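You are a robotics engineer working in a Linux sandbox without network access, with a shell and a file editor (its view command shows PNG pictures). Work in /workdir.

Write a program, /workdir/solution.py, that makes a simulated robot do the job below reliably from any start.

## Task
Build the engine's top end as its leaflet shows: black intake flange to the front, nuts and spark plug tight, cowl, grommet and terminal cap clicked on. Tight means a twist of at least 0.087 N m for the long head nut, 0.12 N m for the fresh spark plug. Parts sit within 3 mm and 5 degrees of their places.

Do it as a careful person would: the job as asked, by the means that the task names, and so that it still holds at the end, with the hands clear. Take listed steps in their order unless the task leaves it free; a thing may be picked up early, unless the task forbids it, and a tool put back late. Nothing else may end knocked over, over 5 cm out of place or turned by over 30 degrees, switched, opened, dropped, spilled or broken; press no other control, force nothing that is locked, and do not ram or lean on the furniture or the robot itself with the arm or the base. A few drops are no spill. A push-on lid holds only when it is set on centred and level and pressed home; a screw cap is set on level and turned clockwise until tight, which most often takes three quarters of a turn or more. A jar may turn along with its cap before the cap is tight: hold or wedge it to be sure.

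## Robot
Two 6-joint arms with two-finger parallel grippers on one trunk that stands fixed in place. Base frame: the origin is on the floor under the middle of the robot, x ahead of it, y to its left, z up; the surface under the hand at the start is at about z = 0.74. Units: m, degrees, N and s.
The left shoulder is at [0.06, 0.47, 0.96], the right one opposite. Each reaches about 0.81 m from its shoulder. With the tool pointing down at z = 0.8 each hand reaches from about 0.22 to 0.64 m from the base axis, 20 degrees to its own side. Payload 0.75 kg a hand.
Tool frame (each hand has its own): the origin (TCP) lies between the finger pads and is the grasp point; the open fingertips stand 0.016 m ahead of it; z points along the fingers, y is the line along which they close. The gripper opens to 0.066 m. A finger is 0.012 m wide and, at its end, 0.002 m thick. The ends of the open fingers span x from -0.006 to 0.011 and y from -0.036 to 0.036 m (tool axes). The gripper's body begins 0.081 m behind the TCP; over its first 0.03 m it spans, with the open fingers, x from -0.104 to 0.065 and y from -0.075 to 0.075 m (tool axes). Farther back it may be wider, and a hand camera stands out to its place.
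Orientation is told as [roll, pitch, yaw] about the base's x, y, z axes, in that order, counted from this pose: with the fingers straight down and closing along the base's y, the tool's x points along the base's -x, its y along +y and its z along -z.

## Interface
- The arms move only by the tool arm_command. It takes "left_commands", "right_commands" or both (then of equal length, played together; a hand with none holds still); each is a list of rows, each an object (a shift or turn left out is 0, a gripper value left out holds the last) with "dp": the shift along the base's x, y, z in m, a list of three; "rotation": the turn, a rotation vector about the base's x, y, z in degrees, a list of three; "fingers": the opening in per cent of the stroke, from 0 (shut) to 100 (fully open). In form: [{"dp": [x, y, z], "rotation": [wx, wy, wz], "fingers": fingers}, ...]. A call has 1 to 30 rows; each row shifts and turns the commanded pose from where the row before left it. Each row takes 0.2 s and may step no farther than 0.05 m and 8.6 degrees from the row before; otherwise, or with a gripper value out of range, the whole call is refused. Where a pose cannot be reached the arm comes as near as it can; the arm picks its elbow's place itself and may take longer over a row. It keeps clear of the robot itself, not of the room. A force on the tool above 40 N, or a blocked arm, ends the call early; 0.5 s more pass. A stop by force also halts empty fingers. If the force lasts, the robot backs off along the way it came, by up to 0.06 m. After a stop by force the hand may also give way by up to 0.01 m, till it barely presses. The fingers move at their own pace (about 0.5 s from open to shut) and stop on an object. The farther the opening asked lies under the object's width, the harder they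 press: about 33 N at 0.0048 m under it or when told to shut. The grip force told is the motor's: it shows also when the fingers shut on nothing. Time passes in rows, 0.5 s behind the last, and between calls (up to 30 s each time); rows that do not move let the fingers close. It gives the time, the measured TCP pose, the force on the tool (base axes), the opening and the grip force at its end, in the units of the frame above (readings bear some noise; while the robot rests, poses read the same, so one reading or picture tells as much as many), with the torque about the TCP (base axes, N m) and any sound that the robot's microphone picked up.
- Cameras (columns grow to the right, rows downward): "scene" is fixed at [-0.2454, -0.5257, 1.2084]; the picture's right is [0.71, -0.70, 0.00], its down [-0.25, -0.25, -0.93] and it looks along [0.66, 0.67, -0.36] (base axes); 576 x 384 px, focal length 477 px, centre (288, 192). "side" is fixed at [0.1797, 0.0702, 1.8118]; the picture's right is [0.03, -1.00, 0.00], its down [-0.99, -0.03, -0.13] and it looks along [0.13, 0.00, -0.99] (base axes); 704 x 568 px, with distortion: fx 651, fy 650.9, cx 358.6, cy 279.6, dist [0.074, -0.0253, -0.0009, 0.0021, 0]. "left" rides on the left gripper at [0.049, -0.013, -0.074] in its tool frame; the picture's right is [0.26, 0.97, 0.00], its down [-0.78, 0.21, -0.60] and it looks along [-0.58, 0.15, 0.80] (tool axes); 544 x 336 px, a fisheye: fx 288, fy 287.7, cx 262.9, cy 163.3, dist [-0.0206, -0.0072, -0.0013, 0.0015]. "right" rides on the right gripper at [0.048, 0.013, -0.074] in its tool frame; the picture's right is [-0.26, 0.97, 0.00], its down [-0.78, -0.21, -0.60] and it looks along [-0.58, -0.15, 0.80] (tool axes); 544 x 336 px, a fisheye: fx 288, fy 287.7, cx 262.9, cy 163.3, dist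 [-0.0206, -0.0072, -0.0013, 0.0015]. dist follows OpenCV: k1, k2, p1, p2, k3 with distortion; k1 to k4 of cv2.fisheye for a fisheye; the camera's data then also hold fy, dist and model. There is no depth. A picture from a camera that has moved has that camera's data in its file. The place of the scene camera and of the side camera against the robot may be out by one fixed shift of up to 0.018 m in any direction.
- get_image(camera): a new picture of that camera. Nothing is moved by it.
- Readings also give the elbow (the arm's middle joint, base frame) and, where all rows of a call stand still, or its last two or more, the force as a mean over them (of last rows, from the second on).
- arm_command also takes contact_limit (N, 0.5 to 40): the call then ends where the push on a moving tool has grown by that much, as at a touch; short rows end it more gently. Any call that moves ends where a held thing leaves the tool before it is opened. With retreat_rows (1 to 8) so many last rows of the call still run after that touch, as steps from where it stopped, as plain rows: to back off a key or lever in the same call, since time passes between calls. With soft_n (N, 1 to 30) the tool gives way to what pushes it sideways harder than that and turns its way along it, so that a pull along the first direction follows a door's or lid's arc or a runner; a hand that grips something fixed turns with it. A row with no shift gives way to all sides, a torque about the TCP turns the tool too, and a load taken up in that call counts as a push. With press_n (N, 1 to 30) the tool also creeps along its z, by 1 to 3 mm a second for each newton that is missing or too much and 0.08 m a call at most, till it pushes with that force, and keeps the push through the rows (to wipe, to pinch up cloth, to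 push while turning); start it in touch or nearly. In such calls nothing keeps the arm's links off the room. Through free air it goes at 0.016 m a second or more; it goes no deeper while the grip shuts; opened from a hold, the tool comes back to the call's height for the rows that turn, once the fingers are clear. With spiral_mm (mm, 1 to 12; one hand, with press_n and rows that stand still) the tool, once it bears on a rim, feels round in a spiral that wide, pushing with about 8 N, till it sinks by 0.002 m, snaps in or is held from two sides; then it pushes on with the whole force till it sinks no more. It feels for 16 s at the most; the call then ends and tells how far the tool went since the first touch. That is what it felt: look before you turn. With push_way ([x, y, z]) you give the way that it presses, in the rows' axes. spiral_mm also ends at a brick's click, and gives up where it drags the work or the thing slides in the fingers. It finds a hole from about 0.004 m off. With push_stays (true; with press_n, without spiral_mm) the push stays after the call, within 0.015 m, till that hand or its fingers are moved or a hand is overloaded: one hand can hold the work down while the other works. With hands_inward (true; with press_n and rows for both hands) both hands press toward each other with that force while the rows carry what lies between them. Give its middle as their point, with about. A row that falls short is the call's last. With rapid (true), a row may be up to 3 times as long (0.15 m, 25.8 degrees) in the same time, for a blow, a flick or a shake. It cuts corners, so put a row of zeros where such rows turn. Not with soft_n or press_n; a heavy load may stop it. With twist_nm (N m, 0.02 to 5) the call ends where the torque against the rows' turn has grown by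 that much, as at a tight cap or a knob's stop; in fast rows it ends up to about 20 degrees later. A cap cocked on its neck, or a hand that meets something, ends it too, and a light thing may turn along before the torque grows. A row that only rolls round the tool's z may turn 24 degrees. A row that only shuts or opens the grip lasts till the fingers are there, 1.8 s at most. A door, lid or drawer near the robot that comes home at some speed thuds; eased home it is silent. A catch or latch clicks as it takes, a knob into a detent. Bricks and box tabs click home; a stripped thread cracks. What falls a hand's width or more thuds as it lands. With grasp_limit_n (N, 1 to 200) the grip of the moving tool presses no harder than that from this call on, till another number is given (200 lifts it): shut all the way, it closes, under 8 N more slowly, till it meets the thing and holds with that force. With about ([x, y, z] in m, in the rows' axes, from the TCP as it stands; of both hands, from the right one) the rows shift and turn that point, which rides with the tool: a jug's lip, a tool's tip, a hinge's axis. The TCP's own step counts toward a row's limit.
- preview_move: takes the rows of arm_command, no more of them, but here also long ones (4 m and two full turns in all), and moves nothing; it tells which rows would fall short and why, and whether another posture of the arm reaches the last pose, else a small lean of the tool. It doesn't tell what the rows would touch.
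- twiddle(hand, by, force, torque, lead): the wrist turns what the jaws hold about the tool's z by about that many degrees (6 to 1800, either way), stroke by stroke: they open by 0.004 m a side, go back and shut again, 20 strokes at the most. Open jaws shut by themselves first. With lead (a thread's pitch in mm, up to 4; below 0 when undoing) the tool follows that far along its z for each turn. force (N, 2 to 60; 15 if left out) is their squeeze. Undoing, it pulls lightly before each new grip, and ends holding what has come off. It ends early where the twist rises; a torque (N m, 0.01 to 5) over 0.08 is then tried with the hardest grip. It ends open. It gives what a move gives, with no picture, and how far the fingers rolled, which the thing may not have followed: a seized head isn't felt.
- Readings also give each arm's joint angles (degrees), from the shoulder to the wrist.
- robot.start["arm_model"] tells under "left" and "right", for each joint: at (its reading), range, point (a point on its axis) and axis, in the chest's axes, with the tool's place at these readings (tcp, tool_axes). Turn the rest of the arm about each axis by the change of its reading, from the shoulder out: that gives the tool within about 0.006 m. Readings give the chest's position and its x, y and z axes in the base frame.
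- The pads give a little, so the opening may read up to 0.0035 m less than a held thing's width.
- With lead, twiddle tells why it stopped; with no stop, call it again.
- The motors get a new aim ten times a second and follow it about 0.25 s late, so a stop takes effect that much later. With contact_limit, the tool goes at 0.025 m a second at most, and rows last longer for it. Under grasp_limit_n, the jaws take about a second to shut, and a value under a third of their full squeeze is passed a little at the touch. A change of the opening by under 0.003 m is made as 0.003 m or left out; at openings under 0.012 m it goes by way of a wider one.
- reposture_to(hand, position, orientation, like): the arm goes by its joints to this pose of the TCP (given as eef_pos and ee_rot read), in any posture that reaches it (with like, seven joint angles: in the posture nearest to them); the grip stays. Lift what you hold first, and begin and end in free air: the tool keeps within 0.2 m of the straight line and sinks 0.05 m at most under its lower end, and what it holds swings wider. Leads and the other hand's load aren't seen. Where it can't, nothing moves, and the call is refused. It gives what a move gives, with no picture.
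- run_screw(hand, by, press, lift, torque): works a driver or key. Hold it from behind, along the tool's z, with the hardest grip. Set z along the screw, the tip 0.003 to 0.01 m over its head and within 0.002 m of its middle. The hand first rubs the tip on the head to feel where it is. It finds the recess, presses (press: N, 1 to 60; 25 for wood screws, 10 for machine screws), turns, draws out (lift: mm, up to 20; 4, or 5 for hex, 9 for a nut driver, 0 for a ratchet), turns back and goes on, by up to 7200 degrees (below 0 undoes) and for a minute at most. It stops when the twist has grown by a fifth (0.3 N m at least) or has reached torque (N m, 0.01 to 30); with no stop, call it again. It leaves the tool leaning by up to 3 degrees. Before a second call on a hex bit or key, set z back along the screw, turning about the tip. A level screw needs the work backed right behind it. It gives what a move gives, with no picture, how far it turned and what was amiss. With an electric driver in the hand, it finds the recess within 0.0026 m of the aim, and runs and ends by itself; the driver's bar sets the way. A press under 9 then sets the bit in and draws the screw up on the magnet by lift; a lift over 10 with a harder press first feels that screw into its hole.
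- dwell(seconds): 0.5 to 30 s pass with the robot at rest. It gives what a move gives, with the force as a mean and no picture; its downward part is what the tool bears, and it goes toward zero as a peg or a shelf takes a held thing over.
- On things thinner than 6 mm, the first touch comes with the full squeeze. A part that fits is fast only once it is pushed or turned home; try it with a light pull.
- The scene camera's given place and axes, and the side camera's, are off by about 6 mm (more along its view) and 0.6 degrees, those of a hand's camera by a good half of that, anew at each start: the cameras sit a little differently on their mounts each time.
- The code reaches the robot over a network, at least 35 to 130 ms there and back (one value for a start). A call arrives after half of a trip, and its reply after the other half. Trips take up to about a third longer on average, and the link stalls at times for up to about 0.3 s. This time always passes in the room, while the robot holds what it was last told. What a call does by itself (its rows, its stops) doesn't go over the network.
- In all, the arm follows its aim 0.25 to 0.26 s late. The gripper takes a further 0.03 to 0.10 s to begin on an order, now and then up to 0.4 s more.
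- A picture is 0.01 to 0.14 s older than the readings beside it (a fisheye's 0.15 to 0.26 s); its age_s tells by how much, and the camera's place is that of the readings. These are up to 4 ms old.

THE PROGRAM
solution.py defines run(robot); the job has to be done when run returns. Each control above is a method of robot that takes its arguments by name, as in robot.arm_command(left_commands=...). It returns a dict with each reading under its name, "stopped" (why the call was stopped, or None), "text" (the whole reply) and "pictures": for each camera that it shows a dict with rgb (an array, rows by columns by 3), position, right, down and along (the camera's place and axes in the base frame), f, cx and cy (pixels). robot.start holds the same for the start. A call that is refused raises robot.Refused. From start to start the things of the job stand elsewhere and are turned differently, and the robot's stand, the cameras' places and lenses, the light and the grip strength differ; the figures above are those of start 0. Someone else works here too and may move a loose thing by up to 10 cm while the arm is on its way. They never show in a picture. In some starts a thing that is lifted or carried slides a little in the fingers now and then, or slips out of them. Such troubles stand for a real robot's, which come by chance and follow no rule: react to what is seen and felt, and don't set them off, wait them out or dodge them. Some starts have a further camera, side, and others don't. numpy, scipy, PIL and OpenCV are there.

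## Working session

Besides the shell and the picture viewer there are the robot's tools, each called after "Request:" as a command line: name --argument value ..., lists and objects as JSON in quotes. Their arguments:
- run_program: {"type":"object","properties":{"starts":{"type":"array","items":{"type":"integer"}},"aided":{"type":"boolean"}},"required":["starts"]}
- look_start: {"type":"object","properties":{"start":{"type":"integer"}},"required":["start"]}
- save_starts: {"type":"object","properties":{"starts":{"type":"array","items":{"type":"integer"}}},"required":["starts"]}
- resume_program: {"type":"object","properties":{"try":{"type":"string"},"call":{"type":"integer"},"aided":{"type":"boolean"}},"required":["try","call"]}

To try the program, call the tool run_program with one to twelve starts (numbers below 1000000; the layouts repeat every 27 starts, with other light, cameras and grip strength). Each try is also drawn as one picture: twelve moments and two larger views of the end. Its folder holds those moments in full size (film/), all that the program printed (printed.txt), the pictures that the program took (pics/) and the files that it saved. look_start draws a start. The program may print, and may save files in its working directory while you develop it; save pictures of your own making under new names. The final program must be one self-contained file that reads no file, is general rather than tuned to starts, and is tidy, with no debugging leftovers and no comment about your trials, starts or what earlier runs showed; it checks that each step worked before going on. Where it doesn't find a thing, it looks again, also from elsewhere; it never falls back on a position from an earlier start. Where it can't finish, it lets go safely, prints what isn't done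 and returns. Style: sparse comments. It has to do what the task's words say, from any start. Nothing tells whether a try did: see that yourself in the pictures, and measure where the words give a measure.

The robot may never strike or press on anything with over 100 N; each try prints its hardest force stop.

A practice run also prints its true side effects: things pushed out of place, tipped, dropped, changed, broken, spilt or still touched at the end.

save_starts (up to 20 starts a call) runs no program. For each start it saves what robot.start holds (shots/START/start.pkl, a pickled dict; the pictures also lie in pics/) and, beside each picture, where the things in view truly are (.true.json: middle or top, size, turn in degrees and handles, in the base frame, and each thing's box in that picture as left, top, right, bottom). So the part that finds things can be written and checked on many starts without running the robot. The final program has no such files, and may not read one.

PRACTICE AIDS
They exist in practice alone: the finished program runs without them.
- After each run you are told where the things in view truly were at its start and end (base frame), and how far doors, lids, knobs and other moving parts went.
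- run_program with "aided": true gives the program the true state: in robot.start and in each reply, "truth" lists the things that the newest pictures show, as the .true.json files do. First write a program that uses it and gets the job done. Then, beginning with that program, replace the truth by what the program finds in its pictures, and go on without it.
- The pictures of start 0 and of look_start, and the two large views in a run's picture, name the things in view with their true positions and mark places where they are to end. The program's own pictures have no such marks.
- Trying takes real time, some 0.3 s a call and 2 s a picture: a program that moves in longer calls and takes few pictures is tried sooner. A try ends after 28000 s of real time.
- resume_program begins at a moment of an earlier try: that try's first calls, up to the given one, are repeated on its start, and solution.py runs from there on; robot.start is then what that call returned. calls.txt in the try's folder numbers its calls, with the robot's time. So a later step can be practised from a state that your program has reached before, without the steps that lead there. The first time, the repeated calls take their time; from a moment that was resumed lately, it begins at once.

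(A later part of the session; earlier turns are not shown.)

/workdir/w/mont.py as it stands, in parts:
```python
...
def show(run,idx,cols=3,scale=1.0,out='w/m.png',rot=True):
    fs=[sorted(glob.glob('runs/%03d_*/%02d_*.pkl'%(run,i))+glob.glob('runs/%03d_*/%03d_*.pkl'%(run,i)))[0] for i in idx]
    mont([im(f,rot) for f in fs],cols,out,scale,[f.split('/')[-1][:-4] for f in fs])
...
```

```bash
cd /workdir; cat w/fit0.py; cat w/t3.py; cat w/t4.py; cat w/t5.py
```

```text
import numpy as np, cv2, pickle, glob
from scipy.spatial.transform import Rotation as Rot
from scipy.ndimage import map_coordinates
np.set_printoptions(precision=3,suppress=True,linewidth=200)
def rv(w): return Rot.from_rotvec(w).as_matrix()
def Rz(a): c,s=np.cos(a),np.sin(a); return np.array([[c,-s,0],[s,c,0],[0,0,1]])
class V:
    def __init__(s,run,i):
        rn='%03d_*'%run if isinstance(run,int) else run; f=sorted(glob.glob('runs/%s/%02d_*.pkl'%(rn,i))+glob.glob('runs/%s/%03d_*.pkl'%(rn,i)))[0]; s.f=f
        s.r=r=pickle.load(open(f,'rb')); s.h=list(r['pictures'])[0]; s.p=p=r['pictures'][s.h]
        s.rgb=p['rgb']; s.R0=np.c_[p['right'],p['down'],p['along']]; u,_,vt=np.linalg.svd(s.R0); s.R0=u@vt; s.t0=np.array(p['position'])*1e3
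        s.R=s.R0.copy(); s.t=s.t0.copy(); s.name='%s_%d'%(run,i)
        s.img=cv2.GaussianBlur(np.sqrt(s.rgb.astype(np.float32)+8)*16,(0,0),0.6)
        s.mask=MASK.get(s.h) if r[s.h+'_finger_gap']>0.06 else None
    def proj(s,P,d=np.zeros(6)):
        R=rv(d[:3]*1e-2)@s.R; X=(P-s.t-d[3:])@R; p=s.p
        r=np.hypot(X[...,0],X[...,1])+1e-9; th=np.arctan2(r,X[...,2]); k=p['dist']; t2=th*th
        g=th*(1+t2*(k[0]+t2*(k[1]+t2*(k[2]+t2*k[3]))))/r
        return np.stack([p['f']*X[...,0]*g+p['cx']+OFF,p['fy']*X[...,1]*g+p['cy']+OFF],-1)
    def ray(s,uv):
        p=s.p; x=(np.array(uv,float)-[p['cx']+OFF,p['cy']+OFF])/[p['f'],p['fy']]; rd=np.linalg.norm(x,axis=-1,keepdims=True); th=rd.copy(); k=p['dist']
        for _ in range(6): t2=th*th; th=rd/(1+t2*(k[0]+t2*(k[1]+t2*(k[2]+t2*k[3]))))
        return np.concatenate([x/rd*np.sin(th),np.cos(th)],-1)@s.R.T
    def onz(s,uv,z):
        d=s.ray(uv); return s.t+d*((z-s.t[2])/d[...,2:3])
    def step(s,d): s.R=rv(d[:3]*1e-2)@s.R; s.t=s.t+d[3:]
    def samp(s,uv): return cv2.remap(s.img,uv[...,0].astype(np.float32),uv[...,1].astype(np.float32),cv2.INTER_CUBIC,borderMode=cv2.BORDER_REPLICATE)
    def ok(s,uv):
        o=(uv[:,0]>3)&(uv[:,0]<540)&(uv[:,1]>3)&(uv[:,1]<332)
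        if s.mask is not None:
            i=np.clip(uv.round().astype(int),0,[543,335]); o&=~s.mask[i[:,1],i[:,0]]
        return o
    def rect(s,c,yaw,half,res=0.2,ax=None):
        g=np.arange(-half,half,res); X,Y=np.meshgrid(g,-g); A=Rz(yaw) if ax is None else ax
        uv=s.proj(c+X[...,None]*A[:,0]+Y[...,None]*A[:,1]).astype(np.float32)
        return cv2.remap(s.rgb[:,:,::-1],uv[...,0],uv[...,1],cv2.INTER_CUBIC)
OFF=0.0
MASK={}
try: MASK=pickle.load(open('w/mask.pkl','rb'))
except Exception: pass
def circle(c,r,n=24):
    a=np.arange(n)*2*np.pi/n
    return np.c_[c[0]+r*np.cos(a),c[1]+r*np.sin(a),np.full(n,c[2])],np.c_[-np.sin(a),np.cos(a),0*a]
def seg(a,b,n=10):
    a=np.array(a,float);b=np.array(b,float);t=(np.arange(n)+.5)/n
    return a+t[:,None]*(b-a),np.tile((b-a)/np.linalg.norm(b-a),(n,1))
def rrect(c,wx,wy,r,n=12):
    L=[];x=wx/2;y=wy/2
    for k,(a,b) in enumerate([(x,y),(y,x),(x,y),(y,x)]):
        P,T=seg([a,-b+r,0],[a,b-r,0],n); t=(np.arange(4)+.5)*np.pi/8
        P=np.r_[P,np.c_[a-r+r*np.cos(t),b-r+r*np.sin(t),0*t]];T=np.r_[T,np.c_[-np.sin(t),np.cos(t),0*t]]
        M=Rz(k*np.pi/2); L.append((P@M.T+c,T@M.T))
    return cat(L)
def cyl(x,y,r,z0,z1,eye,n=10):
    d=np.array([eye[0]-x,eye[1]-y]);D=np.linalg.norm(d);d/=D;c=min(r/D,1);s=np.sqrt(1-c*c);L=[]
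    for g in(1,-1):
        p=np.array([x,y])+r*(c*d+g*s*np.array([-d[1],d[0]])); L.append(seg([*p,z0],[*p,z1],n) if g>0 else seg([*p,z1],[*p,z0],n))
    return cat(L)
def cat(L): return np.concatenate([l[0] for l in L]),np.concatenate([l[1] for l in L])
def normals(v,P,T):
    uv=v.proj(P); t=v.proj(P+T*.2)-uv; t/=np.linalg.norm(t,axis=1,keepdims=True)+1e-9
    return uv,np.c_[t[:,1],-t[:,0]]
def search(v,uv,n,rng,thr=4):
    o=np.arange(-rng-1,rng+1.01,.5); t=np.c_[-n[:,1],n[:,0]]
    S=sum(v.samp(uv[:,None]+o[None,:,None]*n[:,None]+k*t[:,None]) for k in(-1,0,1))/3
    G=np.linalg.norm(S[:,2:]-S[:,:-2],axis=2); o=o[1:-1]
    pk=(G[:,1:-1]>=G[:,2:])&(G[:,1:-1]>=G[:,:-2])
    sc=np.where(pk,np.sqrt(G[:,1:-1])*np.exp(-.5*(o[1:-1]/(rng*.8))**2),0); i=sc.argmax(1)+1; a=np.arange(len(i))
    l,c,r=G[a,i-1],G[a,i],G[a,i+1]; off=o[i]+.25*(l-r)/(l-2*c+r-1e-9)
    return np.clip(off,-rng-1,rng+1),(sc.max(1)>0)*np.clip((c-thr)/12,0,1)
def coarse(v,P,T,R=40):
    uv,n=normals(v,P,T); gx=cv2.Sobel(v.img,-1,1,0)/8; gy=cv2.Sobel(v.img,-1,0,1)/8
    k=np.hypot(gx,gy).argmax(2)[...,None]; gx=np.take_along_axis(gx,k,2)[...,0]; gy=np.take_along_axis(gy,k,2)[...,0]
    m=np.hypot(gx,gy); w=np.minimum(m,6)/(m+1e-6)
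    if v.mask is not None: w=w*~v.mask
    A=np.pad(cv2.GaussianBlur(np.dstack([(gx*gx-gy*gy)/(m+1e-6)*w,2*gx*gy/(m+1e-6)*w]),(0,0),1.5),((400,400),(400,400),(0,0)))
    S=np.zeros((2*R+1,2*R+1))
    for (x,y),(a,b) in zip(np.clip(uv.round().astype(int),-300,[800,600])+400,n): S+=A[y-R:y+R+1,x-R:x+R+1]@[a*a-b*b,2*a*b]
    y,x=np.unravel_index(S.argmax(),S.shape); c=uv.mean(0); a=v.ray(c); b=v.ray(c+[x-R,y-R]); v.R=rv(np.cross(b,a))@v.R
def bundle(views,model,par,free,rngs=(6,4,3,2,2,1.5,1.5),sr=5.,st=15.,vis=None,fixcam=False):
    for rng in rngs:
        nf=len(free); N=nf+6*len(views); H=np.eye(N)*1e-3; g=np.zeros(N); st_=[]
        for k,v in enumerate(views):
            P,T=model(par,v); uv,n=normals(v,P,T); off,w=search(v,uv,n,rng); w=w*v.ok(uv)
            if vis: w=w*vis(par,v,P)
            Jm=np.zeros((len(P),N))
            for i,f in enumerate(free): Jm[:,i]=((v.proj(model({**par,f:par[f]+.01},v)[0])-uv)*n).sum(1)/.01
            for i in range(6): Jm[:,nf+6*k+i]=((v.proj(P,np.eye(6)[i]*.01)-uv)*n).sum(1)/.01
            ww=w/(1+(off/(rng*.3))**2)/(.25*rng)**2
            H+=Jm.T@(Jm*ww[:,None]); g+=Jm.T@(ww*off)
            e=np.r_[Rot.from_matrix(v.R@v.R0.T).as_rotvec()*100,v.t-v.t0]; pw=1/np.r_[[sr*1.745]*3,[st]*3]**2
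            if fixcam: e=e*0; pw=pw*0+1e8
            sl=slice(nf+6*k,nf+6*k+6); H[sl,sl]+=np.diag(pw); g[sl]-=pw*e
            v.dbg=(uv,n,off,w); v.rms=np.median(np.abs(off[w>.3])) if (w>.3).any() else 9
        d=np.linalg.solve(H,g)
        for i,f in enumerate(free): par[f]+=d[i]
        for k,v in enumerate(views): v.step(d[nf+6*k:nf+6*k+6])
    C=np.linalg.inv(H)
    print(' '.join('%s=%.2f(%.2f)'%(f,par[f],C[i,i]**.5) for i,f in enumerate(free)))
def report(views):
    for v in views: print(v.name,v.h,'med %.2f'%v.rms,'n',(v.dbg[3]>.3).sum(),'rot',Rot.from_matrix(v.R@v.R0.T).as_rotvec(degrees=True).round(2),'t',(v.t-v.t0).round(1))
def draw(v,scale=3,pad=15,P=None,size=None):
    uv,n,off,w=v.dbg
    if P is not None: uv=v.proj(P); w=np.ones(len(uv))
    c=np.clip(uv,0,[543,335]); x0,y0=np.maximum(c.min(0)-pad,0).astype(int); x1,y1=(c.max(0)+pad).astype(int)
    if size: scale=size/max(min(x1,544)-x0,min(y1,336)-y0)
    a=cv2.resize(v.rgb[y0:y1,x0:x1,::-1],None,fx=scale,fy=scale,interpolation=cv2.INTER_CUBIC)
    for p,k in zip(uv,w): cv2.circle(a,tuple((((p-[x0,y0]+.5)*scale-.5)*16).astype(int)),20,(0,255,0) if k>.3 else (255,0,255),-1,cv2.LINE_AA,4)
    return np.ascontiguousarray(a[::-1,::-1])
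import sys; sys.path.insert(0,'w')
from fit0 import *; from mont import mont
S=np.array([[1,1],[1,-1],[-1,1],[-1,-1]])*20.
C=np.array([450,30,0.])
def hitcyl(P,eye,x,y,r,z0,z1):
    d=eye-P; p=P[:,:2]-[x,y]; a=(d[:,:2]**2).sum(1); b=(p*d[:,:2]).sum(1); q=b*b-a*((p*p).sum(1)-r*r); s=np.sqrt(np.maximum(q,0))
    ta=(z0-P[:,2])/d[:,2]; tb=(z1-P[:,2])/d[:,2]
    return (q>0)&(np.maximum(np.maximum((-b-s)/a,np.minimum(ta,tb)),0)<np.minimum((-b+s)/a,np.maximum(ta,tb)))
def hitbox(P,eye,lo,hi):
    d=eye-P; a=(lo-P)/d; b=(hi-P)/d
    return np.maximum(np.minimum(a,b).max(1),0)<np.maximum(a,b).min(1)
def m(p,v):
    e=v.t-C; L=[]
    for x,y in S: L+=[cyl(x,y,p['rs'],p['zd']+2,p['zt']-14,e,8),circle([x,y,p['zt']],p['rt'],8),circle([x,y,p['zd']],p['rs'],8)]
    L+=[circle([0,0,p['zp']],p['rp2'],32),cyl(0,0,p['rp'],p['zd']+1,p['zp']-3,e,6),circle([0,0,p['zd']],p['rh'],32),rrect([0,0,p['zd']],p['dx'],p['dy'],6,8),rrect([p['px'],0,p['zpl']],p['pw'],p['ph'],1,16)]
    P,T=cat(L); return P+C,T
def vis(p,v,P):
    P=P-C;e=v.t-C
    h=hitcyl(P,e,0,0,p['rp']-1.3,p['zd']-5,p['zp']-1)|hitbox(P,e,np.array([-27,-28,744]),np.array([27,28,p['zd']-.5]))|hitbox(P,e,np.array([30,-42,744]),np.array([62,42,815]))|hitbox(P,e,np.array([-62,-22,760]),np.array([-27,22,800]))
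    for x,y in S: h|=hitcyl(P,e,x,y,p['rs']-.7,p['zd']-5,p['zt']-.5)
    return ~h
par=dict(rs=2.8,rt=2.5,zd=817,zt=891,zp=845,rp=16.5,rp2=16,rh=18,dx=56,dy=60,px=10,zpl=745,pw=110,ph=126)
vs=[V(6,i) for i in (0,1,2,3,4,12,13,14,15,16,17,18)]+[V(7,i) for i in (59,60,61,62,63,64,65,68)]
for v in vs:
    v.step(np.array([5,-2,-11,3,5,0.]) if v.h=='left' else np.array([0.5,4,-.5,10,-3,-5.]))
    P,T=m(par,v); k=vis(par,v,P)&v.ok(v.proj(P)); coarse(v,P[k],T[k])
bundle(vs,m,par,[],rngs=(8,6,5,4,4),vis=vis)
bundle(vs,m,par,['zp','zt','rs','zd'],rngs=(8,6,5,4,3),vis=vis)
bundle(vs,m,par,[k for k in par if k not in('zpl',)],vis=vis); report(vs)
pickle.dump((par,[(v.name,v.R,v.t) for v in vs]),open('w/eng.pkl','wb'))
mont([draw(vs[i],size=480) for i in (1,2,4,5,8,9,11,14)],4,'w/m.png')
import sys,io,contextlib; sys.path.insert(0,'w')
src=open('w/t3.py').read(); exec(src[:src.index('par=dict')])
par=dict(rs=2.5,rt=2.7,zd=822,zt=895.3,zp=850,rp=16.5,rp2=16.6,rh=18.3,dx=56,dy=60,px=10,zpl=744.5,pw=110.5,ph=131)
out={}
for st in (0,5,26):
  run='008_start%d'%st; C[:2]=pickle.load(open('runs/%s/E.pkl'%run,'rb'))[:2]*1e3
  for h,rg in (('left',range(44)),('right',range(44,88))):
    vs=[V(run,i) for i in rg]; good=[]
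    def tryfit(v,inits):
        best=None
        for d in inits:
            v.R=v.R0.copy(); v.t=v.t0.copy(); v.step(d)
            P,T=m(par,v); k=vis(par,v,P)&v.ok(v.proj(P)); coarse(v,P[k],T[k])
            with contextlib.redirect_stdout(io.StringIO()): bundle([v],m,par,[],rngs=(10,8,6,4,3,2,1.5),vis=vis)
            sc=((v.dbg[3]>.3)&(np.abs(v.dbg[2])<.6)).sum()/k.sum()
            if best is None or sc>best[0]: best=(sc,v.R,v.t)
            if sc>.66: break
        v.sc,v.R,v.t=best
    for v in vs:
        base=np.median(good,0) if good else np.zeros(6)
        tryfit(v,[base]+[base+np.r_[v.R0[:,2]*a,0,0,0] for a in (8,-8)])
        if v.sc>.6: good.append(np.r_[Rot.from_matrix(v.R@v.R0.T).as_rotvec()*100,v.t-v.t0])
    print(st,h,np.array([v.sc for v in vs]).round(2),np.median(good,0))
    out[st,h]=[(v.f,v.sc,v.R,v.t,v.R0,v.t0,v.r[h+'_eef_pos'],v.r[h+'_ee_rot'],v.r[h+'_joint angles'],v.r['qc'][h]) for v in vs]
pickle.dump(out,open('w/cal.pkl','wb'))
exec(open('w/base1.py').read().split('class Bot')[0])
from scipy.optimize import least_squares
np.set_printoptions(precision=2)
D=pickle.load(open('w/cal.pkl','rb'))
rv=lambda w:Rot.from_rotvec(w).as_matrix()
def frames(h,q):
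    g=SG[h]; A=Rz(g*q[0]); o=[SH[h],SH[h]]; ax=[g*A[:,2],A[:,1]]
    A=A@Ry(q[1]); p=SH[h]+A@UP; o+=[p,p]; A=A@Ry(q[2]); ax+=[A[:,1],g*A[:,2]]; p=p+A[:,2]*FORE
    A=A@Rz(g*q[3]); o+=[p,p]; ax+=[A[:,1]]; A=A@Ry(q[4]); ax+=[g*A[:,2]]; A=A@Rz(g*q[5])
    return np.array(o),np.array(ax),A
def grav(h,q):
    o,ax,A=frames(h,q)
    M=[(1,.8,o[1]*.3+o[2]*.7),(2,.75,o[2]*.45+o[4]*.55),(5,.75,o[4]+A@[-.01,0,.11])]
    return np.array([sum(m*9.81*np.cross(c-o[j],[0,0,-1])@ax[j] for k,m,c in M if k>=j) for j in range(6)])
def run(key,use,verbose=False):
    h=key[1]; L=[d for d in D[key] if d[1]>.62]
    Q=[ik(h,d[6],rot_of(d[7])) for d in L]; G=[grav(h,q) for q in Q]
    mounts=[(fk(h,q)[1].T@d[4],fk(h,q)[1].T@(d[5]-fk(h,q)[0]*1e3)) for q,d in zip(Q,L)]
    Rm=Rot.from_matrix([m[0] for m in mounts]).mean().as_matrix(); tm=np.mean([m[1] for m in mounts],0)
    names=dict(off=6,mount=6,base=6,flex=6,scale=6,sign=6,sin=12,link=3,lag=6)
    def un(x):
        o={};i=0
        for k,n in names.items():
            o[k]=x[i:i+n] if k in use else np.zeros(n); i+=n*(k in use)
        return o
    def res(x,split=False):
        o=un(x); r=[]
        for q,g,d in zip(Q,G,L):
            qq=q+np.radians(o['off']+o['flex']*g+o['scale']*q+o['sign']*np.tanh(g/.05)+o['sin'][:6]*np.sin(q)+o['sin'][6:]*np.cos(q)+o['lag']*np.degrees(d[9]-q))
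            p,R=fk(h,qq); oo,ax,A=frames(h,qq); p=p*1e3+o['link'][0]*(oo[2]-oo[1])/.3+o['link'][1]*(oo[4]-oo[2])/.3
            B=rv(np.radians(o['base'][:3])); p=B@(p-SH[h]*1e3)+SH[h]*1e3+o['base'][3:]; R=B@R
            Rc=R@rv(np.radians(o['mount'][:3]))@Rm; tc=p+R@(tm+o['mount'][3:])
            # error expressed at a point 150 mm ahead of the camera
            r.append(np.r_[Rot.from_matrix(d[2]@Rc.T).as_rotvec(degrees=True)*4,(d[3]+150*d[2][:,2])-(tc+150*Rc[:,2])])
        r=np.array(r)
        return r if split else np.r_[r.ravel(),x*.1]
    s=least_squares(res,np.zeros(sum(names[k] for k in use)),loss='soft_l1'); r=res(s.x,True)
    print(key,use,'rot',r[:,:3].std(0)/4,'pos',r[:,3:].std(0))
    if verbose: print('   ',{k:v for k,v in un(s.x).items() if k in use})
    return r
if __name__=='__main__':
  for key in D:
    run(key,['off','mount'],True)
    run(key,['off','mount','base','flex'],True)
    run(key,['off','mount','base','flex','scale','sign'],True)
```

View /workdir/start0/pics/000_scene.png

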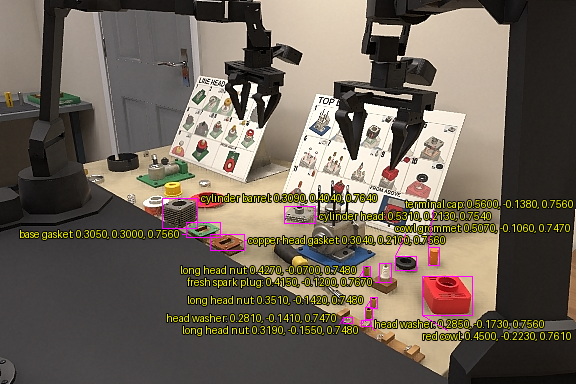

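View /workdir/start0/pics/000_side.png

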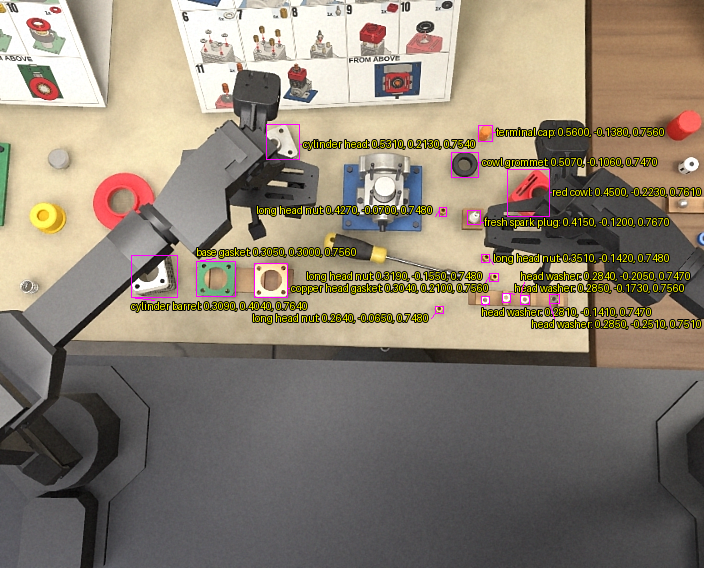

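```bash
cd /workdir; python -c "
import sys; sys.path.insert(0,'w')
from mont import *
show(7,[0,2,4,8,14,21,28,33,38,43,48,52],3,1.0)
"; cat runs/007_start0/*.py 2>/dev/null | tail -40; ls runs/007_start0 | head -100
```

```text
        view(b,h,t,0.0,0.05,0,roll=-90,name=n)
        view(b,h,t,0.03,0.05,20,name=n)
        view(b,h,t,0.04,0.035,35,name=n)
        view(b,h,t,0.0,0.12,0,name=None)
    b.go('left',[0.3,0.4,1.0],tool(0,0))
    h='right'
    for n,t in (('cowl',[0.45,-0.223,0.783]),('grom',[0.507,-0.106,0.755]),('cap',[0.56,-0.138,0.773]),('plug',[0.415,-0.12,0.791]),('nut',[0.351,-0.142,0.756]),('wash',[0.285,-0.173,0.757]),('wash',[0.285,-0.24,0.757])):
        view(b,h,t,0.0,0.12,10,name=n)
        view(b,h,t,0.0,0.035,8,name=n)
        view(b,h,t,0.0,0.035,8,roll=70,name=n)
        view(b,h,t,0.0,0.035,8,roll=-70,name=n)
        view(b,h,t,0.01,0.045,30,name=n)
        view(b,h,t,0.0,0.12,10,name=None)
    E=[0.45,0.03,0.88]
    view(b,h,E,0.1,0.08,20,name='eng')
    view(b,h,E,0.0,0.06,35,roll=90,name='eng')
    view(b,h,E,0.0,0.06,35,roll=160,name='eng')
    view(b,h,E,0.03,0.06,35,roll=160,name='eng')
    view(b,h,E,0.0,0.06,35,roll=90,name=None)
    view(b,h,E,0.0,0.06,35,roll=-90,name='eng')
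    view(b,h,E,0.0,0.06,35,roll=-160,name='eng')
    view(b,h,E,0.0,0.06,35,roll=-90,name=None)
    view(b,h,E,0.0,0.06,35,name='eng')
    b.go(h,[0.56,-0.04,0.94],tool(30,45)); b.pic(h,'leaf')
    b.go(h,[0.58,-0.04,0.86],tool(30,35)); b.pic(h,'leaf')
    b.go(h,[0.54,-0.04,0.96],tool(30,45))
    view(b,h,E,0.06,0.03,30,name='eng')
    q0=b.qc[h].copy(); qm=b.q(h)
    for j,amp in ((0,.6),(1,2.0),(2,1.2)):
        print('joint',j)
        seq=list(np.arange(0,amp,amp/20))+list(np.arange(amp,-amp*.7,-amp/20))
        l=[]
        for a in seq:
            q=q0.copy(); q[j]+=np.radians(a); b.goq(h,q)
            l.append(np.degrees(b.q(h)-qm))
        l=np.array(l)
        print(' '.join('%.2f:%.2f'%(a,x) for a,x in zip(seq,l[:,j]))); print('others',l.min(0).round(2),l.max(0).round(2))
        b.goq(h,q0)
    b.go('right',[0.3,-0.3,1.0],tool(0,0))
    b.pic('scene','sc'); b.pic('side','sd')
00_barrel.pkl
01_barrel.pkl
02_barrel.pkl
03_barrel.pkl
04_barrel.pkl
05_barrel.pkl
06_barrel.pkl
07_gask.pkl
08_gask.pkl
09_gask.pkl
10_gask.pkl
11_gask.pkl
12_gask.pkl
13_cop.pkl
14_cop.pkl
15_cop.pkl
16_cop.pkl
17_cop.pkl
18_cop.pkl
19_cop.pkl
20_head.pkl
21_head.pkl
22_head.pkl
23_head.pkl
24_head.pkl
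25_head.pkl
26_head.pkl
27_cowl.pkl
28_cowl.pkl
29_cowl.pkl
30_cowl.pkl
31_cowl.pkl
32_grom.pkl
33_grom.pkl
34_grom.pkl
35_grom.pkl
36_grom.pkl
37_cap.pkl
38_cap.pkl
39_cap.pkl
40_cap.pkl
41_cap.pkl
42_plug.pkl
43_plug.pkl
44_plug.pkl
45_plug.pkl
46_plug.pkl
47_nut.pkl
48_nut.pkl
49_nut.pkl
50_nut.pkl
51_wash.pkl
52_wash.pkl
53_wash.pkl
54_wash.pkl
55_wash.pkl
56_wash.pkl
57_wash.pkl
58_wash.pkl
59_eng.pkl
60_eng.pkl
61_eng.pkl
62_eng.pkl
63_eng.pkl
64_eng.pkl
65_eng.pkl
66_leaf.pkl
67_leaf.pkl
68_eng.pkl
69_sc.pkl
70_sd.pkl
calls.txt
film
film.png
pics
printed.txt
solution.py
```

View /workdir/w/m.png

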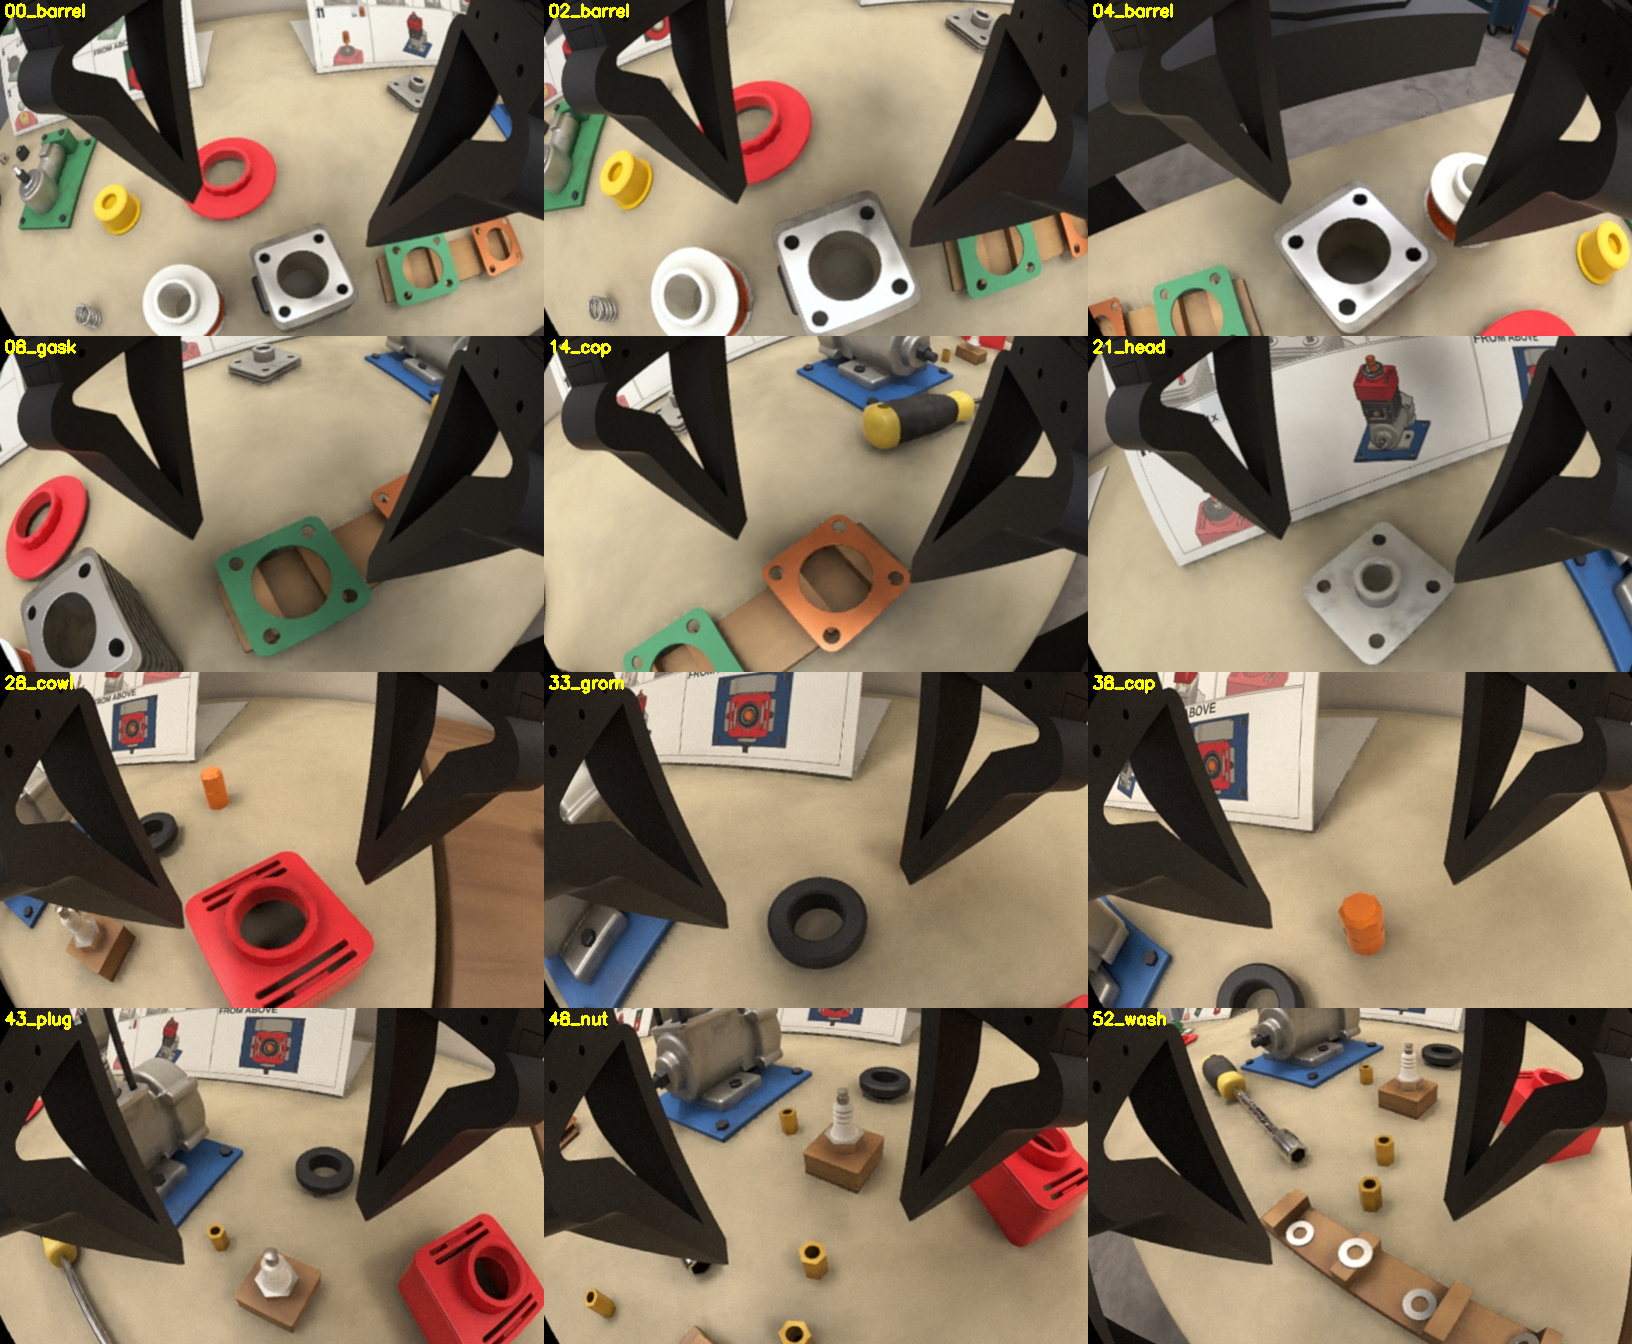

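```bash
cd /workdir; cat w/t7.py; tail -45 runs/009_start0/solution.py; python -c "
import pickle
r=pickle.load(open('runs/007_start0/48_nut.pkl','rb'))
for k,v in r.items():
    if k not in('pictures','truth','text'): print(k,v)
p=r['pictures']['right']
print({k:v for k,v in p.items() if k!='rgb'})
"
```

```text
exec(open('w/t5.py').read().split("def run")[0])
for st in (0,5,26):
  log=pickle.load(open('runs/009_start%d/log.pkl'%st,'rb'))
  for h in SH:
    L=[l for l in log if l[0]==h]
    lag=np.degrees([l[5]-l[4] for l in L]); G=np.array([grav(h,l[5]) for l in L]); sg=np.array([l[2] for l in L]); a=np.array([l[3] for l in L])
    s=''
    for j in range(6):
        A=np.c_[np.ones(len(L)),G[:,j],-sg[:,j],-sg[:,j]*np.abs(G[:,j])]; k=a<1
        c=np.linalg.solve(A[k].T@A[k]+np.diag([1e-3,.05,1e-3,.05]),A[k].T@lag[k,j]); r=lag[:,j]-A@c
        s+=' | %s sd %.2f big %.2f'%(c,r[k].std(),(r*sg[:,j])[~k].mean())
    print(st,h,s)
print(np.abs(G).max(0),G.mean(0))
for l in L[:28]: print(l[1],l[2][0],l[3],np.degrees(l[5]-l[4]),np.degrees(l[5]),l[8],l[6])
    def line(s,h,p,Rb=None,step=0.02,**kw):
        p0,Ra=fk(h,s.qc[h]); Rb=Ra if Rb is None else Rb
        w=Rot.from_matrix(Rb@Ra.T).as_rotvec(); d=np.array(p)-p0
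        n=int(max(1,np.ceil(np.linalg.norm(d)/step),np.ceil(np.degrees(np.linalg.norm(w))/6)))
        qs=[ik(h,p0+d*i/n,Rot.from_rotvec(w*i/n).as_matrix()@Ra) for i in range(1,n+1)]
        if any(q is None for q in qs): print('LINE UNREACHABLE'); return False
        return s.play(h,qs,**kw)
    def go(s,h,p,R,corr=1,**kw):
        q=ik(h,p,R)
        if not okq(q):
            print('UNREACHABLE',h,p,None if q is None else np.degrees(q).round()); return False
        if not s.goq(h,q+np.radians([0,-1.1,-.4,0,0,0]),**kw): return False
        for i in range(corr): s.goq(h,s.qc[h]+q-s.q(h))
        return True
    def pic(s,cam,name):
        s.r.dwell(seconds=0.5)
        r=s.r.get_image(camera=cam)
        pickle.dump({**s.last,**r,'qc':dict(s.qc)},open('%02d_%s.pkl'%(s.n,name),'wb'))
        s.n+=1
        return r
def view(b,h,t,back,up,tilt,daz=0,roll=0,name='v'):
    az=azim(h,t)+daz; a=np.radians(az)
    p=np.array(t,float)+[-back*np.cos(a),-back*np.sin(a),up]
    if b.go(h,p,tool(az,tilt,roll)) and name: b.pic(h,name)
def run(robot):
    b=Bot(robot)
    b.sync('left',[0.3,0.4,1.0],tool(0,0)); b.sync('right',[0.3,-0.3,1.0],tool(30,0))
    rs=np.random.RandomState(2); log=[]
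    for h in ('left','right'):
        g=1 if h=='left' else -1; k=0
        while k<8:
            D=rs.uniform(.3,.72); az=np.radians(-g*rs.uniform(25,50))
            p=SH[h]+[D*np.cos(az),D*np.sin(az),rs.uniform(-.0,.02)]
            R=tool(np.degrees(az)+rs.uniform(-40,40),rs.uniform(0,50),rs.choice([0,0,1])*rs.uniform(-100,100)); q=ik(h,p,R)
            if not okq(q) or q[2]<np.radians(36) or q[4]<np.radians(18) or p[0]>.53: continue
            b.go(h,p,R); k+=1; q0=b.qc[h].copy()
            for s in (1,-1):
                sg=s*np.array([1,-1,1,1,1,1.])
                b.goq(h,q0-sg*np.radians(1.0),2)
                x=b.qc[h].copy()
                for a in (2.5,.3,.3,.2,.1,.1,.1):
                    x=x+sg*np.radians(a); b.goq(h,x,3 if a>1 else 1); log.append((h,k,sg,a,x,b.q(h),b.last[h+'_force'],b.last[h+'_torque'],b.last[h+'_joint angles']))
            b.goq(h,q0,2)
        b.go(h,[0.3,0.35*g,1.05],tool(0,0))
    pickle.dump(log,open('log.pkl','wb'))
stopped None
time_s 254.8
left_eef_pos [0.2992, 0.4001, 1.0001]
left_ee_rot [0.0, -0.1, 0.3]
left_force [1.5, -0.8, 1.2]
left_torque [-0.06, 0.01, 0.03]
left_finger_gap 0.0661
left_grip_force 0.2
left_joint angles [16.3, -19.6, 0.0, 121.7, 0.0, 77.8, 16.6]
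left_elbow [0.0171, 0.4829, 1.2628]
right_eef_pos [0.3513, -0.1407, 0.7903]
right_ee_rot [0.0, -8.0, 48.3]
right_force [-0.2, -0.3, 1.5]
right_torque [0.1, -0.06, 0.04]
right_finger_gap 0.0661
right_grip_force 0.1
right_joint angles [48.5, 28.4, 0.0, 105.3, 0.0, 38.3, 0.1]
right_elbow [0.1889, -0.3241, 1.1951]
right joints allow a turn about the tool's z of [170.0, -170.0]
chest position [-0.0, -0.0, 0.9599]
chest axes [[1.0, 0.0, 0.0], [0.0, 1.0, 0.0], [0.0, 0.0, 1.0]]
taken 
qc {'left': array([ 0.281631  , -0.35536262,  2.12727732, -0.00225872,  1.35499498,
        0.29432881]), 'right': array([ 8.44107444e-01,  4.84739837e-01,  1.84599820e+00, -5.51268594e-04,
        6.65991859e-01,  2.54088336e-03])}
{'position': array([ 0.303 , -0.1754,  0.8563]), 'right': array([-0.5544,  0.8315,  0.0371]), 'down': array([0.6093, 0.3751, 0.6986]), 'along': array([ 0.567 ,  0.4099, -0.7145]), 'f': 288.0, 'cx': 262.9, 'cy': 163.3, 'fy': 287.7, 'dist': array([-0.0206, -0.0072, -0.0013,  0.0015]), 'model': 'fisheye', 'age_s': 0.189}
```

```bash
cd /workdir; python w/t7.py | tail -36; cat > w/t8.py <<'E'
exec(open('w/t5.py').read().split("def run")[0])
log=pickle.load(open('runs/009_start0/log.pkl','rb'))
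q=np.degrees([l[5] for l in log])
for j in range(6):
    ps=np.linspace(.05,.3,5000); s=np.abs(np.exp(2j*np.pi*q[:,j,None]/ps).mean(0)); print(j,ps[s.argmax()],s.max())
E
python w/t8.py
```

```text
0 left  | [0.02 0.   0.11 0.  ] sd 0.10 big 0.02 | [0.24 0.12 0.22 0.08] sd 0.09 big -0.01 | [-0.4   0.24  0.33  0.02] sd 0.13 big 0.01 | [0.07 0.86 0.13 0.31] sd 0.29 big -0.03 | [ 0.06  0.32  0.18 -0.06] sd 0.18 big -0.16 | [-0.1  -0.78  0.02  1.23] sd 0.33 big -0.09
0 right  | [0.01 0.   0.13 0.  ] sd 0.13 big -0.02 | [0.14 0.15 0.16 0.09] sd 0.09 big -0.04 | [ 2.12 -0.48  2.   -0.45] sd 0.15 big -0.06 | [0.01 0.58 0.07 0.41] sd 0.40 big -0.09 | [ 0.02  0.21  0.27 -0.23] sd 0.19 big 0.01 | [-0.07  2.81  0.05  1.48] sd 0.47 big -0.00
5 left  | [-0.06  0.    0.12  0.  ] sd 0.12 big -0.00 | [0.23 0.11 0.27 0.07] sd 0.11 big -0.03 | [ 0.54  0.   -0.98  0.4 ] sd 0.18 big -0.06 | [ 0.09  1.3   0.18 -0.33] sd 0.34 big -0.10 | [ 0.12 -0.08  0.15  0.07] sd 0.18 big -0.05 | [-0.16  0.96  0.05 -0.22] sd 0.39 big -0.01
5 right  | [0.07 0.   0.1  0.  ] sd 0.16 big 0.00 | [-0.01  0.17  0.13  0.09] sd 0.13 big 0.01 | [-0.9   0.37 -1.61  0.54] sd 0.17 big -0.01 | [-0.01  0.82  0.03  0.68] sd 0.52 big -0.01 | [ 0.11  0.06  0.5  -0.66] sd 0.20 big -0.03 | [ 0.02 -2.2   0.03 -1.55] sd 0.59 big -0.08
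26 left  | [0.01 0.   0.08 0.  ] sd 0.10 big -0.06 | [0.14 0.12 0.32 0.06] sd 0.09 big -0.05 | [-0.67  0.33 -2.6   0.86] sd 0.14 big -0.03 | [ 0.02  1.23  0.29 -0.74] sd 0.31 big 0.15 | [ 0.04  0.2   0.15 -0.03] sd 0.16 big -0.15 | [-0.01  0.23 -0.02  1.02] sd 0.38 big -0.26
26 right  | [-0.05  0.    0.14  0.  ] sd 0.13 big 0.04 | [0.24 0.13 0.19 0.08] sd 0.11 big -0.06 | [ 2.99 -0.74 -0.09  0.14] sd 0.16 big -0.05 | [ 0.1   0.95  0.46 -1.26] sd 0.36 big -0.11 | [-0.02  0.38  0.25 -0.02] sd 0.21 big -0.01 | [-0.12 -2.77 -0.06 -1.65] sd 0.43 big 0.00
[0.   6.32 3.65 0.31 0.63 0.04] [0.   4.16 3.55 0.01 0.35 0.01]
1 1.0 2.5 [-0.17  1.76 -0.07 -0.2  -0.17  0.01] [43.98 10.2  94.36 -9.1  64.46 40.01] [44.0, 10.2, 0.0, 94.3, -9.1, 64.6, 40.0] [3.1, 2.9, -0.3]
1 1.0 0.3 [-0.05  1.67  0.06 -0.29 -0.41  0.12] [44.39  9.81 94.8  -8.9  64.53 40.43] [44.4, 9.8, 0.0, 94.7, -8.9, 64.6, 40.3] [4.8, 3.5, 0.4]
1 1.0 0.3 [-0.25  1.75 -0.17  0.11 -0.18 -0.19] [44.5   9.59 94.86 -8.2  65.05 40.41] [44.5, 9.6, 0.0, 94.8, -8.1, 65.1, 40.3] [2.2, 3.1, -0.6]
1 1.0 0.2 [-0.11  1.7  -0.11 -0.02 -0.05 -0.09] [44.83  9.34 95.12 -8.13 65.38 40.71] [44.9, 9.4, 0.0, 95.1, -8.1, 65.5, 40.7] [2.7, 3.6, 0.7]
1 1.0 0.1 [-0.14  1.62 -0.13  0.07 -0.06 -0.02] [44.9   9.16 95.2  -7.94 65.47 40.88] [44.9, 9.2, 0.0, 95.2, -7.8, 65.5, 40.7] [2.7, 3.1, -0.4]
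1 1.0 0.1 [-0.18  1.52  0.11  0.04 -0.23 -0.17] [44.97  8.96 95.54 -7.87 65.4  40.84] [45.0, 9.0, 0.0, 95.5, -7.9, 65.5, 40.8] [3.3, 2.8, -0.7]
1 1.0 0.1 [-0.13  1.53  0.13 -0.09 -0.34 -0.1 ] [45.12  8.87 95.66 -7.9  65.39 41.  ] [45.1, 8.9, 0.0, 95.5, -7.9, 65.5, 40.9] [3.2, 3.2, -0.5]
1 -1.0 2.5 [0.2  0.19 1.06 0.29 0.32 0.03] [ 41.35  11.63  92.49 -11.62  61.95  37.03] [41.3, 11.6, 0.0, 92.4, -11.5, 62.1, 36.9] [-3.8, -2.7, -1.1]
1 -1.0 0.3 [0.25 0.37 0.75 0.24 0.48 0.14] [ 41.1   12.11  91.88 -11.97  61.81  36.84] [41.1, 12.1, 0.0, 91.9, -12.0, 61.9, 36.8] [-2.4, -2.8, -0.5]
1 -1.0 0.3 [0.29 0.32 0.76 0.09 0.48 0.41] [ 40.84  12.36  91.6  -12.42  61.51  36.82] [40.8, 12.4, 0.0, 91.6, -12.4, 61.6, 36.8] [-3.0, -2.7, 0.0]
1 -1.0 0.2 [0.23 0.36 0.68 0.3  0.58 0.35] [ 40.58  12.6   91.32 -12.41  61.41  36.56] [40.6, 12.6, 0.0, 91.3, -12.4, 61.5, 36.5] [-3.1, -2.7, -1.2]
1 -1.0 0.1 [0.32 0.25 0.74 0.05 0.21 0.15] [ 40.57  12.59  91.27 -12.76  60.94  36.25] [40.5, 12.6, 0.0, 91.2, -12.7, 61.0, 36.2] [-2.3, -1.5, 0.2]
1 -1.0 0.1 [0.22 0.27 0.82 0.17 0.18 0.17] [ 40.37  12.71  91.25 -12.74  60.81  36.17] [40.4, 12.7, 0.0, 91.2, -12.7, 60.9, 36.1] [-3.6, -2.5, -0.6]
1 -1.0 0.1 [0.22 0.27 0.94 0.22 0.18 0.12] [ 40.27  12.81  91.27 -12.79  60.71  36.02] [40.3, 12.9, 0.0, 91.2, -12.7, 60.8, 36.0] [-2.9, -2.4, -0.8]
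2 1.0 2.5 [-0.32  1.61 -0.18 -0.2   0.03 -0.41] [ 25.56   4.14 105.29  19.98  48.56 -38.94] [25.6, 4.2, 0.0, 105.2, 19.9, 48.7, -38.9] [4.2, 2.0, -0.4]
2 1.0 0.3 [-0.12  1.61 -0.17 -0.44 -0.03  0.05] [ 26.06   3.83 105.59  20.04  48.8  -38.18] [26.0, 3.9, 0.0, 105.5, 20.0, 48.9, -38.3] [3.6, 1.3, 0.1]
2 1.0 0.3 [-0.27  1.38  0.24 -0.12 -0.33 -0.22] [ 26.22   3.3  106.3   20.66  48.8  -38.15] [26.2, 3.3, 0.0, 106.3, 20.6, 48.9, -38.2] [3.4, 1.4, -0.1]
2 1.0 0.2 [-0.16  1.54  0.09 -0.31 -0.19 -0.05] [ 26.52   3.26 106.35  20.66  49.14 -37.77] [26.5, 3.3, 0.0, 106.3, 20.6, 49.2, -37.7] [2.7, 2.4, -0.3]
2 1.0 0.1 [-0.2   1.4   0.07 -0.35 -0.22 -0.01] [ 26.58   3.02 106.44  20.73  49.22 -37.64] [26.6, 3.0, 0.0, 106.4, 20.6, 49.2, -37.6] [4.3, 1.0, 0.1]
2 1.0 0.1 [-0.13  1.47 -0.01 -0.51 -0.12  0.19] [ 26.75   2.99 106.46  20.66  49.42 -37.34] [26.8, 3.0, 0.0, 106.4, 20.6, 49.5, -37.3] [2.5, 2.2, -0.8]
2 1.0 0.1 [-0.07  1.57 -0.09 -0.51 -0.19  0.24] [ 26.91   2.99 106.47  20.77  49.44 -37.18] [26.9, 3.0, 0.0, 106.4, 20.6, 49.5, -37.1] [3.9, 1.7, -0.8]
2 -1.0 2.5 [ 0.07  0.11  1.01  0.16  0.37 -0.31] [ 22.95   5.63 103.48  17.34  45.9  -41.84] [22.9, 5.6, 0.0, 103.5, 17.3, 45.9, -41.8] [-3.6, -2.5, 0.3]
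2 -1.0 0.3 [ 0.33  0.31  0.69 -0.27  0.46  0.3 ] [ 22.91   6.13 102.86  16.61  45.7  -41.52] [22.9, 6.1, 0.0, 102.8, 16.6, 45.7, -41.5] [-3.9, -1.3, -0.8]
2 -1.0 0.3 [ 0.13  0.26  0.75  0.21  0.52 -0.3 ] [ 22.41   6.39 102.61  16.79  45.45 -42.42] [22.4, 6.4, 0.0, 102.6, 16.7, 45.5, -42.4] [-3.5, -1.2, -0.4]
2 -1.0 0.2 [ 0.09  0.23  0.85  0.29  0.41 -0.13] [ 22.17   6.56 102.52  16.67  45.14 -42.46] [22.2, 6.6, 0.0, 102.5, 16.6, 45.2, -42.4] [-4.4, -1.4, -0.9]
2 -1.0 0.1 [ 0.23  0.19  0.83 -0.18  0.44  0.13] [ 22.21   6.62 102.4   16.09  45.08 -42.29] [22.2, 6.7, 0.0, 102.4, 16.1, 45.1, -42.4] [-3.8, -1.1, 0.1]
2 -1.0 0.1 [ 0.15  0.37  0.52  0.03  0.61 -0.06] [ 22.03   6.9  101.98  16.21  45.14 -42.58] [22.1, 6.9, 0.0, 102.0, 16.1, 45.1, -42.6] [-3.7, -0.3, -2.3]
2 -1.0 0.1 [ 0.12  0.41  0.55  0.08  0.57 -0.14] [ 21.9    7.03 101.92  16.16  45.   -42.76] [21.9, 7.0, 0.0, 101.9, 16.1, 45.1, -42.8] [-4.4, -1.6, -0.5]
0 0.10236047209441888 0.1946477714855512
1 0.05565113022604521 0.17734874001994413
2 0.09305861172234448 0.1741926409802031
3 0.15462092418483697 0.20206304057843197
4 0.10461092218443689 0.1827471943736231
5 0.11766353270654131 0.21626163764112916
```

```bash
cd /workdir; grep -A2 "^joint" runs/007_start0/printed.txt | cut -c1-900; grep -i -m5 "note" runs/007_start0/printed.txt | cut -c1-300; python -c "
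import pickle
r=pickle.load(open('runs/007_start0/48_nut.pkl','rb')); print(r['text'][:1500])"
```

```text
joint 0
NOTE {'left_mean force': [1.66, -0.31, 0.18], 'right_mean force': [3.34, 4.62, -0.93]}
0.00:-0.01 0.03:0.03 0.06:0.16 0.09:0.16 0.12:0.16 0.15:0.16 0.18:0.28 0.21:0.28 0.24:0.28 0.27:0.32 0.30:0.29 0.33:0.29 0.36:0.29 0.39:0.29 0.42:0.33 0.45:0.33 0.48:0.42 0.51:0.42 0.54:0.47 0.57:0.47 0.60:0.60 0.57:0.60 0.54:0.60 0.51:0.60 0.48:0.60 0.45:0.60 0.42:0.58 0.39:0.60 0.36:0.60 0.33:0.60 0.30:0.60 0.27:0.60 0.24:0.53 0.21:0.51 0.18:0.51 0.15:0.51 0.12:0.39 0.09:0.39 0.06:0.39 0.03:0.39 -0.00:0.24 -0.03:0.24 -0.06:0.24 -0.09:0.14 -0.12:0.14 -0.15:0.14 -0.18:0.06 -0.21:0.06 -0.24:0.01 -0.27:0.01 -0.30:0.01 -0.33:-0.07 -0.36:-0.07 -0.39:-0.14
--
joint 1
NOTE {'left_mean force': [1.73, -0.53, 0.1], 'right_mean force': [3.55, 4.07, -0.85]}
0.00:-0.19 0.10:-0.18 0.20:-0.19 0.30:-0.17 0.40:-0.17 0.50:-0.15 0.60:-0.15 0.70:-0.15 0.80:-0.15 0.90:-0.15 1.00:-0.19 1.10:-0.15 1.20:-0.15 1.30:-0.15 1.40:-0.17 1.50:-0.10 1.60:-0.11 1.70:-0.11 1.80:-0.12 1.90:0.28 2.00:0.30 1.90:0.30 1.80:0.31 1.70:0.32 1.60:0.32 1.50:0.32 1.40:0.29 1.30:0.31 1.20:0.25 1.10:0.22 1.00:0.23 0.90:0.23 0.80:0.31 0.70:0.32 0.60:0.31 0.50:0.28 0.40:0.28 0.30:0.18 0.20:0.07 0.10:0.05 -0.00:-0.05 -0.10:-0.22 -0.20:-0.41 -0.30:-0.46 -0.40:-0.45 -0.50:-0.53 -0.60:-0.79 -0.70:-0.81 -0.80:-0.80 -0.90:-0.92 -1.00:-1.02 -1.10:-1.33 -1.20:-1.33 -1.30:-1.42
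--
joint 2
NOTE {'left_mean force': [1.68, -0.67, 0.32], 'right_mean force': [-0.76, -0.77, 0.07]}
0.00:0.47 0.06:0.46 0.12:0.46 0.18:0.46 0.24:0.57 0.30:0.57 0.36:0.72 0.42:0.72 0.48:0.72 0.54:0.96 0.60:0.97 0.66:1.01 0.72:1.01 0.78:1.26 0.84:1.22 0.90:1.22 0.96:1.22 1.02:1.37 1.08:1.37 1.14:1.37 1.20:1.47 1.14:1.47 1.08:1.58 1.02:1.49 0.96:1.40 0.90:1.30 0.84:1.36 0.78:1.33 0.72:1.27 0.66:1.33 0.60:1.33 0.54:1.33 0.48:1.30 0.42:1.30 0.36:1.12 0.30:0.85 0.24:0.85 0.18:0.87 0.12:0.80 0.06:0.80 -0.00:0.80 -0.06:0.80 -0.12:0.65 -0.18:0.65 -0.24:0.53 -0.30:0.53 -0.36:0.55 -0.42:0.57 -0.48:0.57 -0.54:0.42 -0.60:0.42 -0.66:0.20 -0.72:0.13 -0.78:0.01
NOTE {'left_mean force': [1.66, -0.31, 0.18], 'right_mean force': [3.34, 4.62, -0.93]}
NOTE {'left_mean force': [1.73, -0.53, 0.1], 'right_mean force': [3.55, 4.07, -0.85]}
NOTE {'left_mean force': [1.68, -0.67, 0.32], 'right_mean force': [-0.76, -0.77, 0.07]}
taken
```

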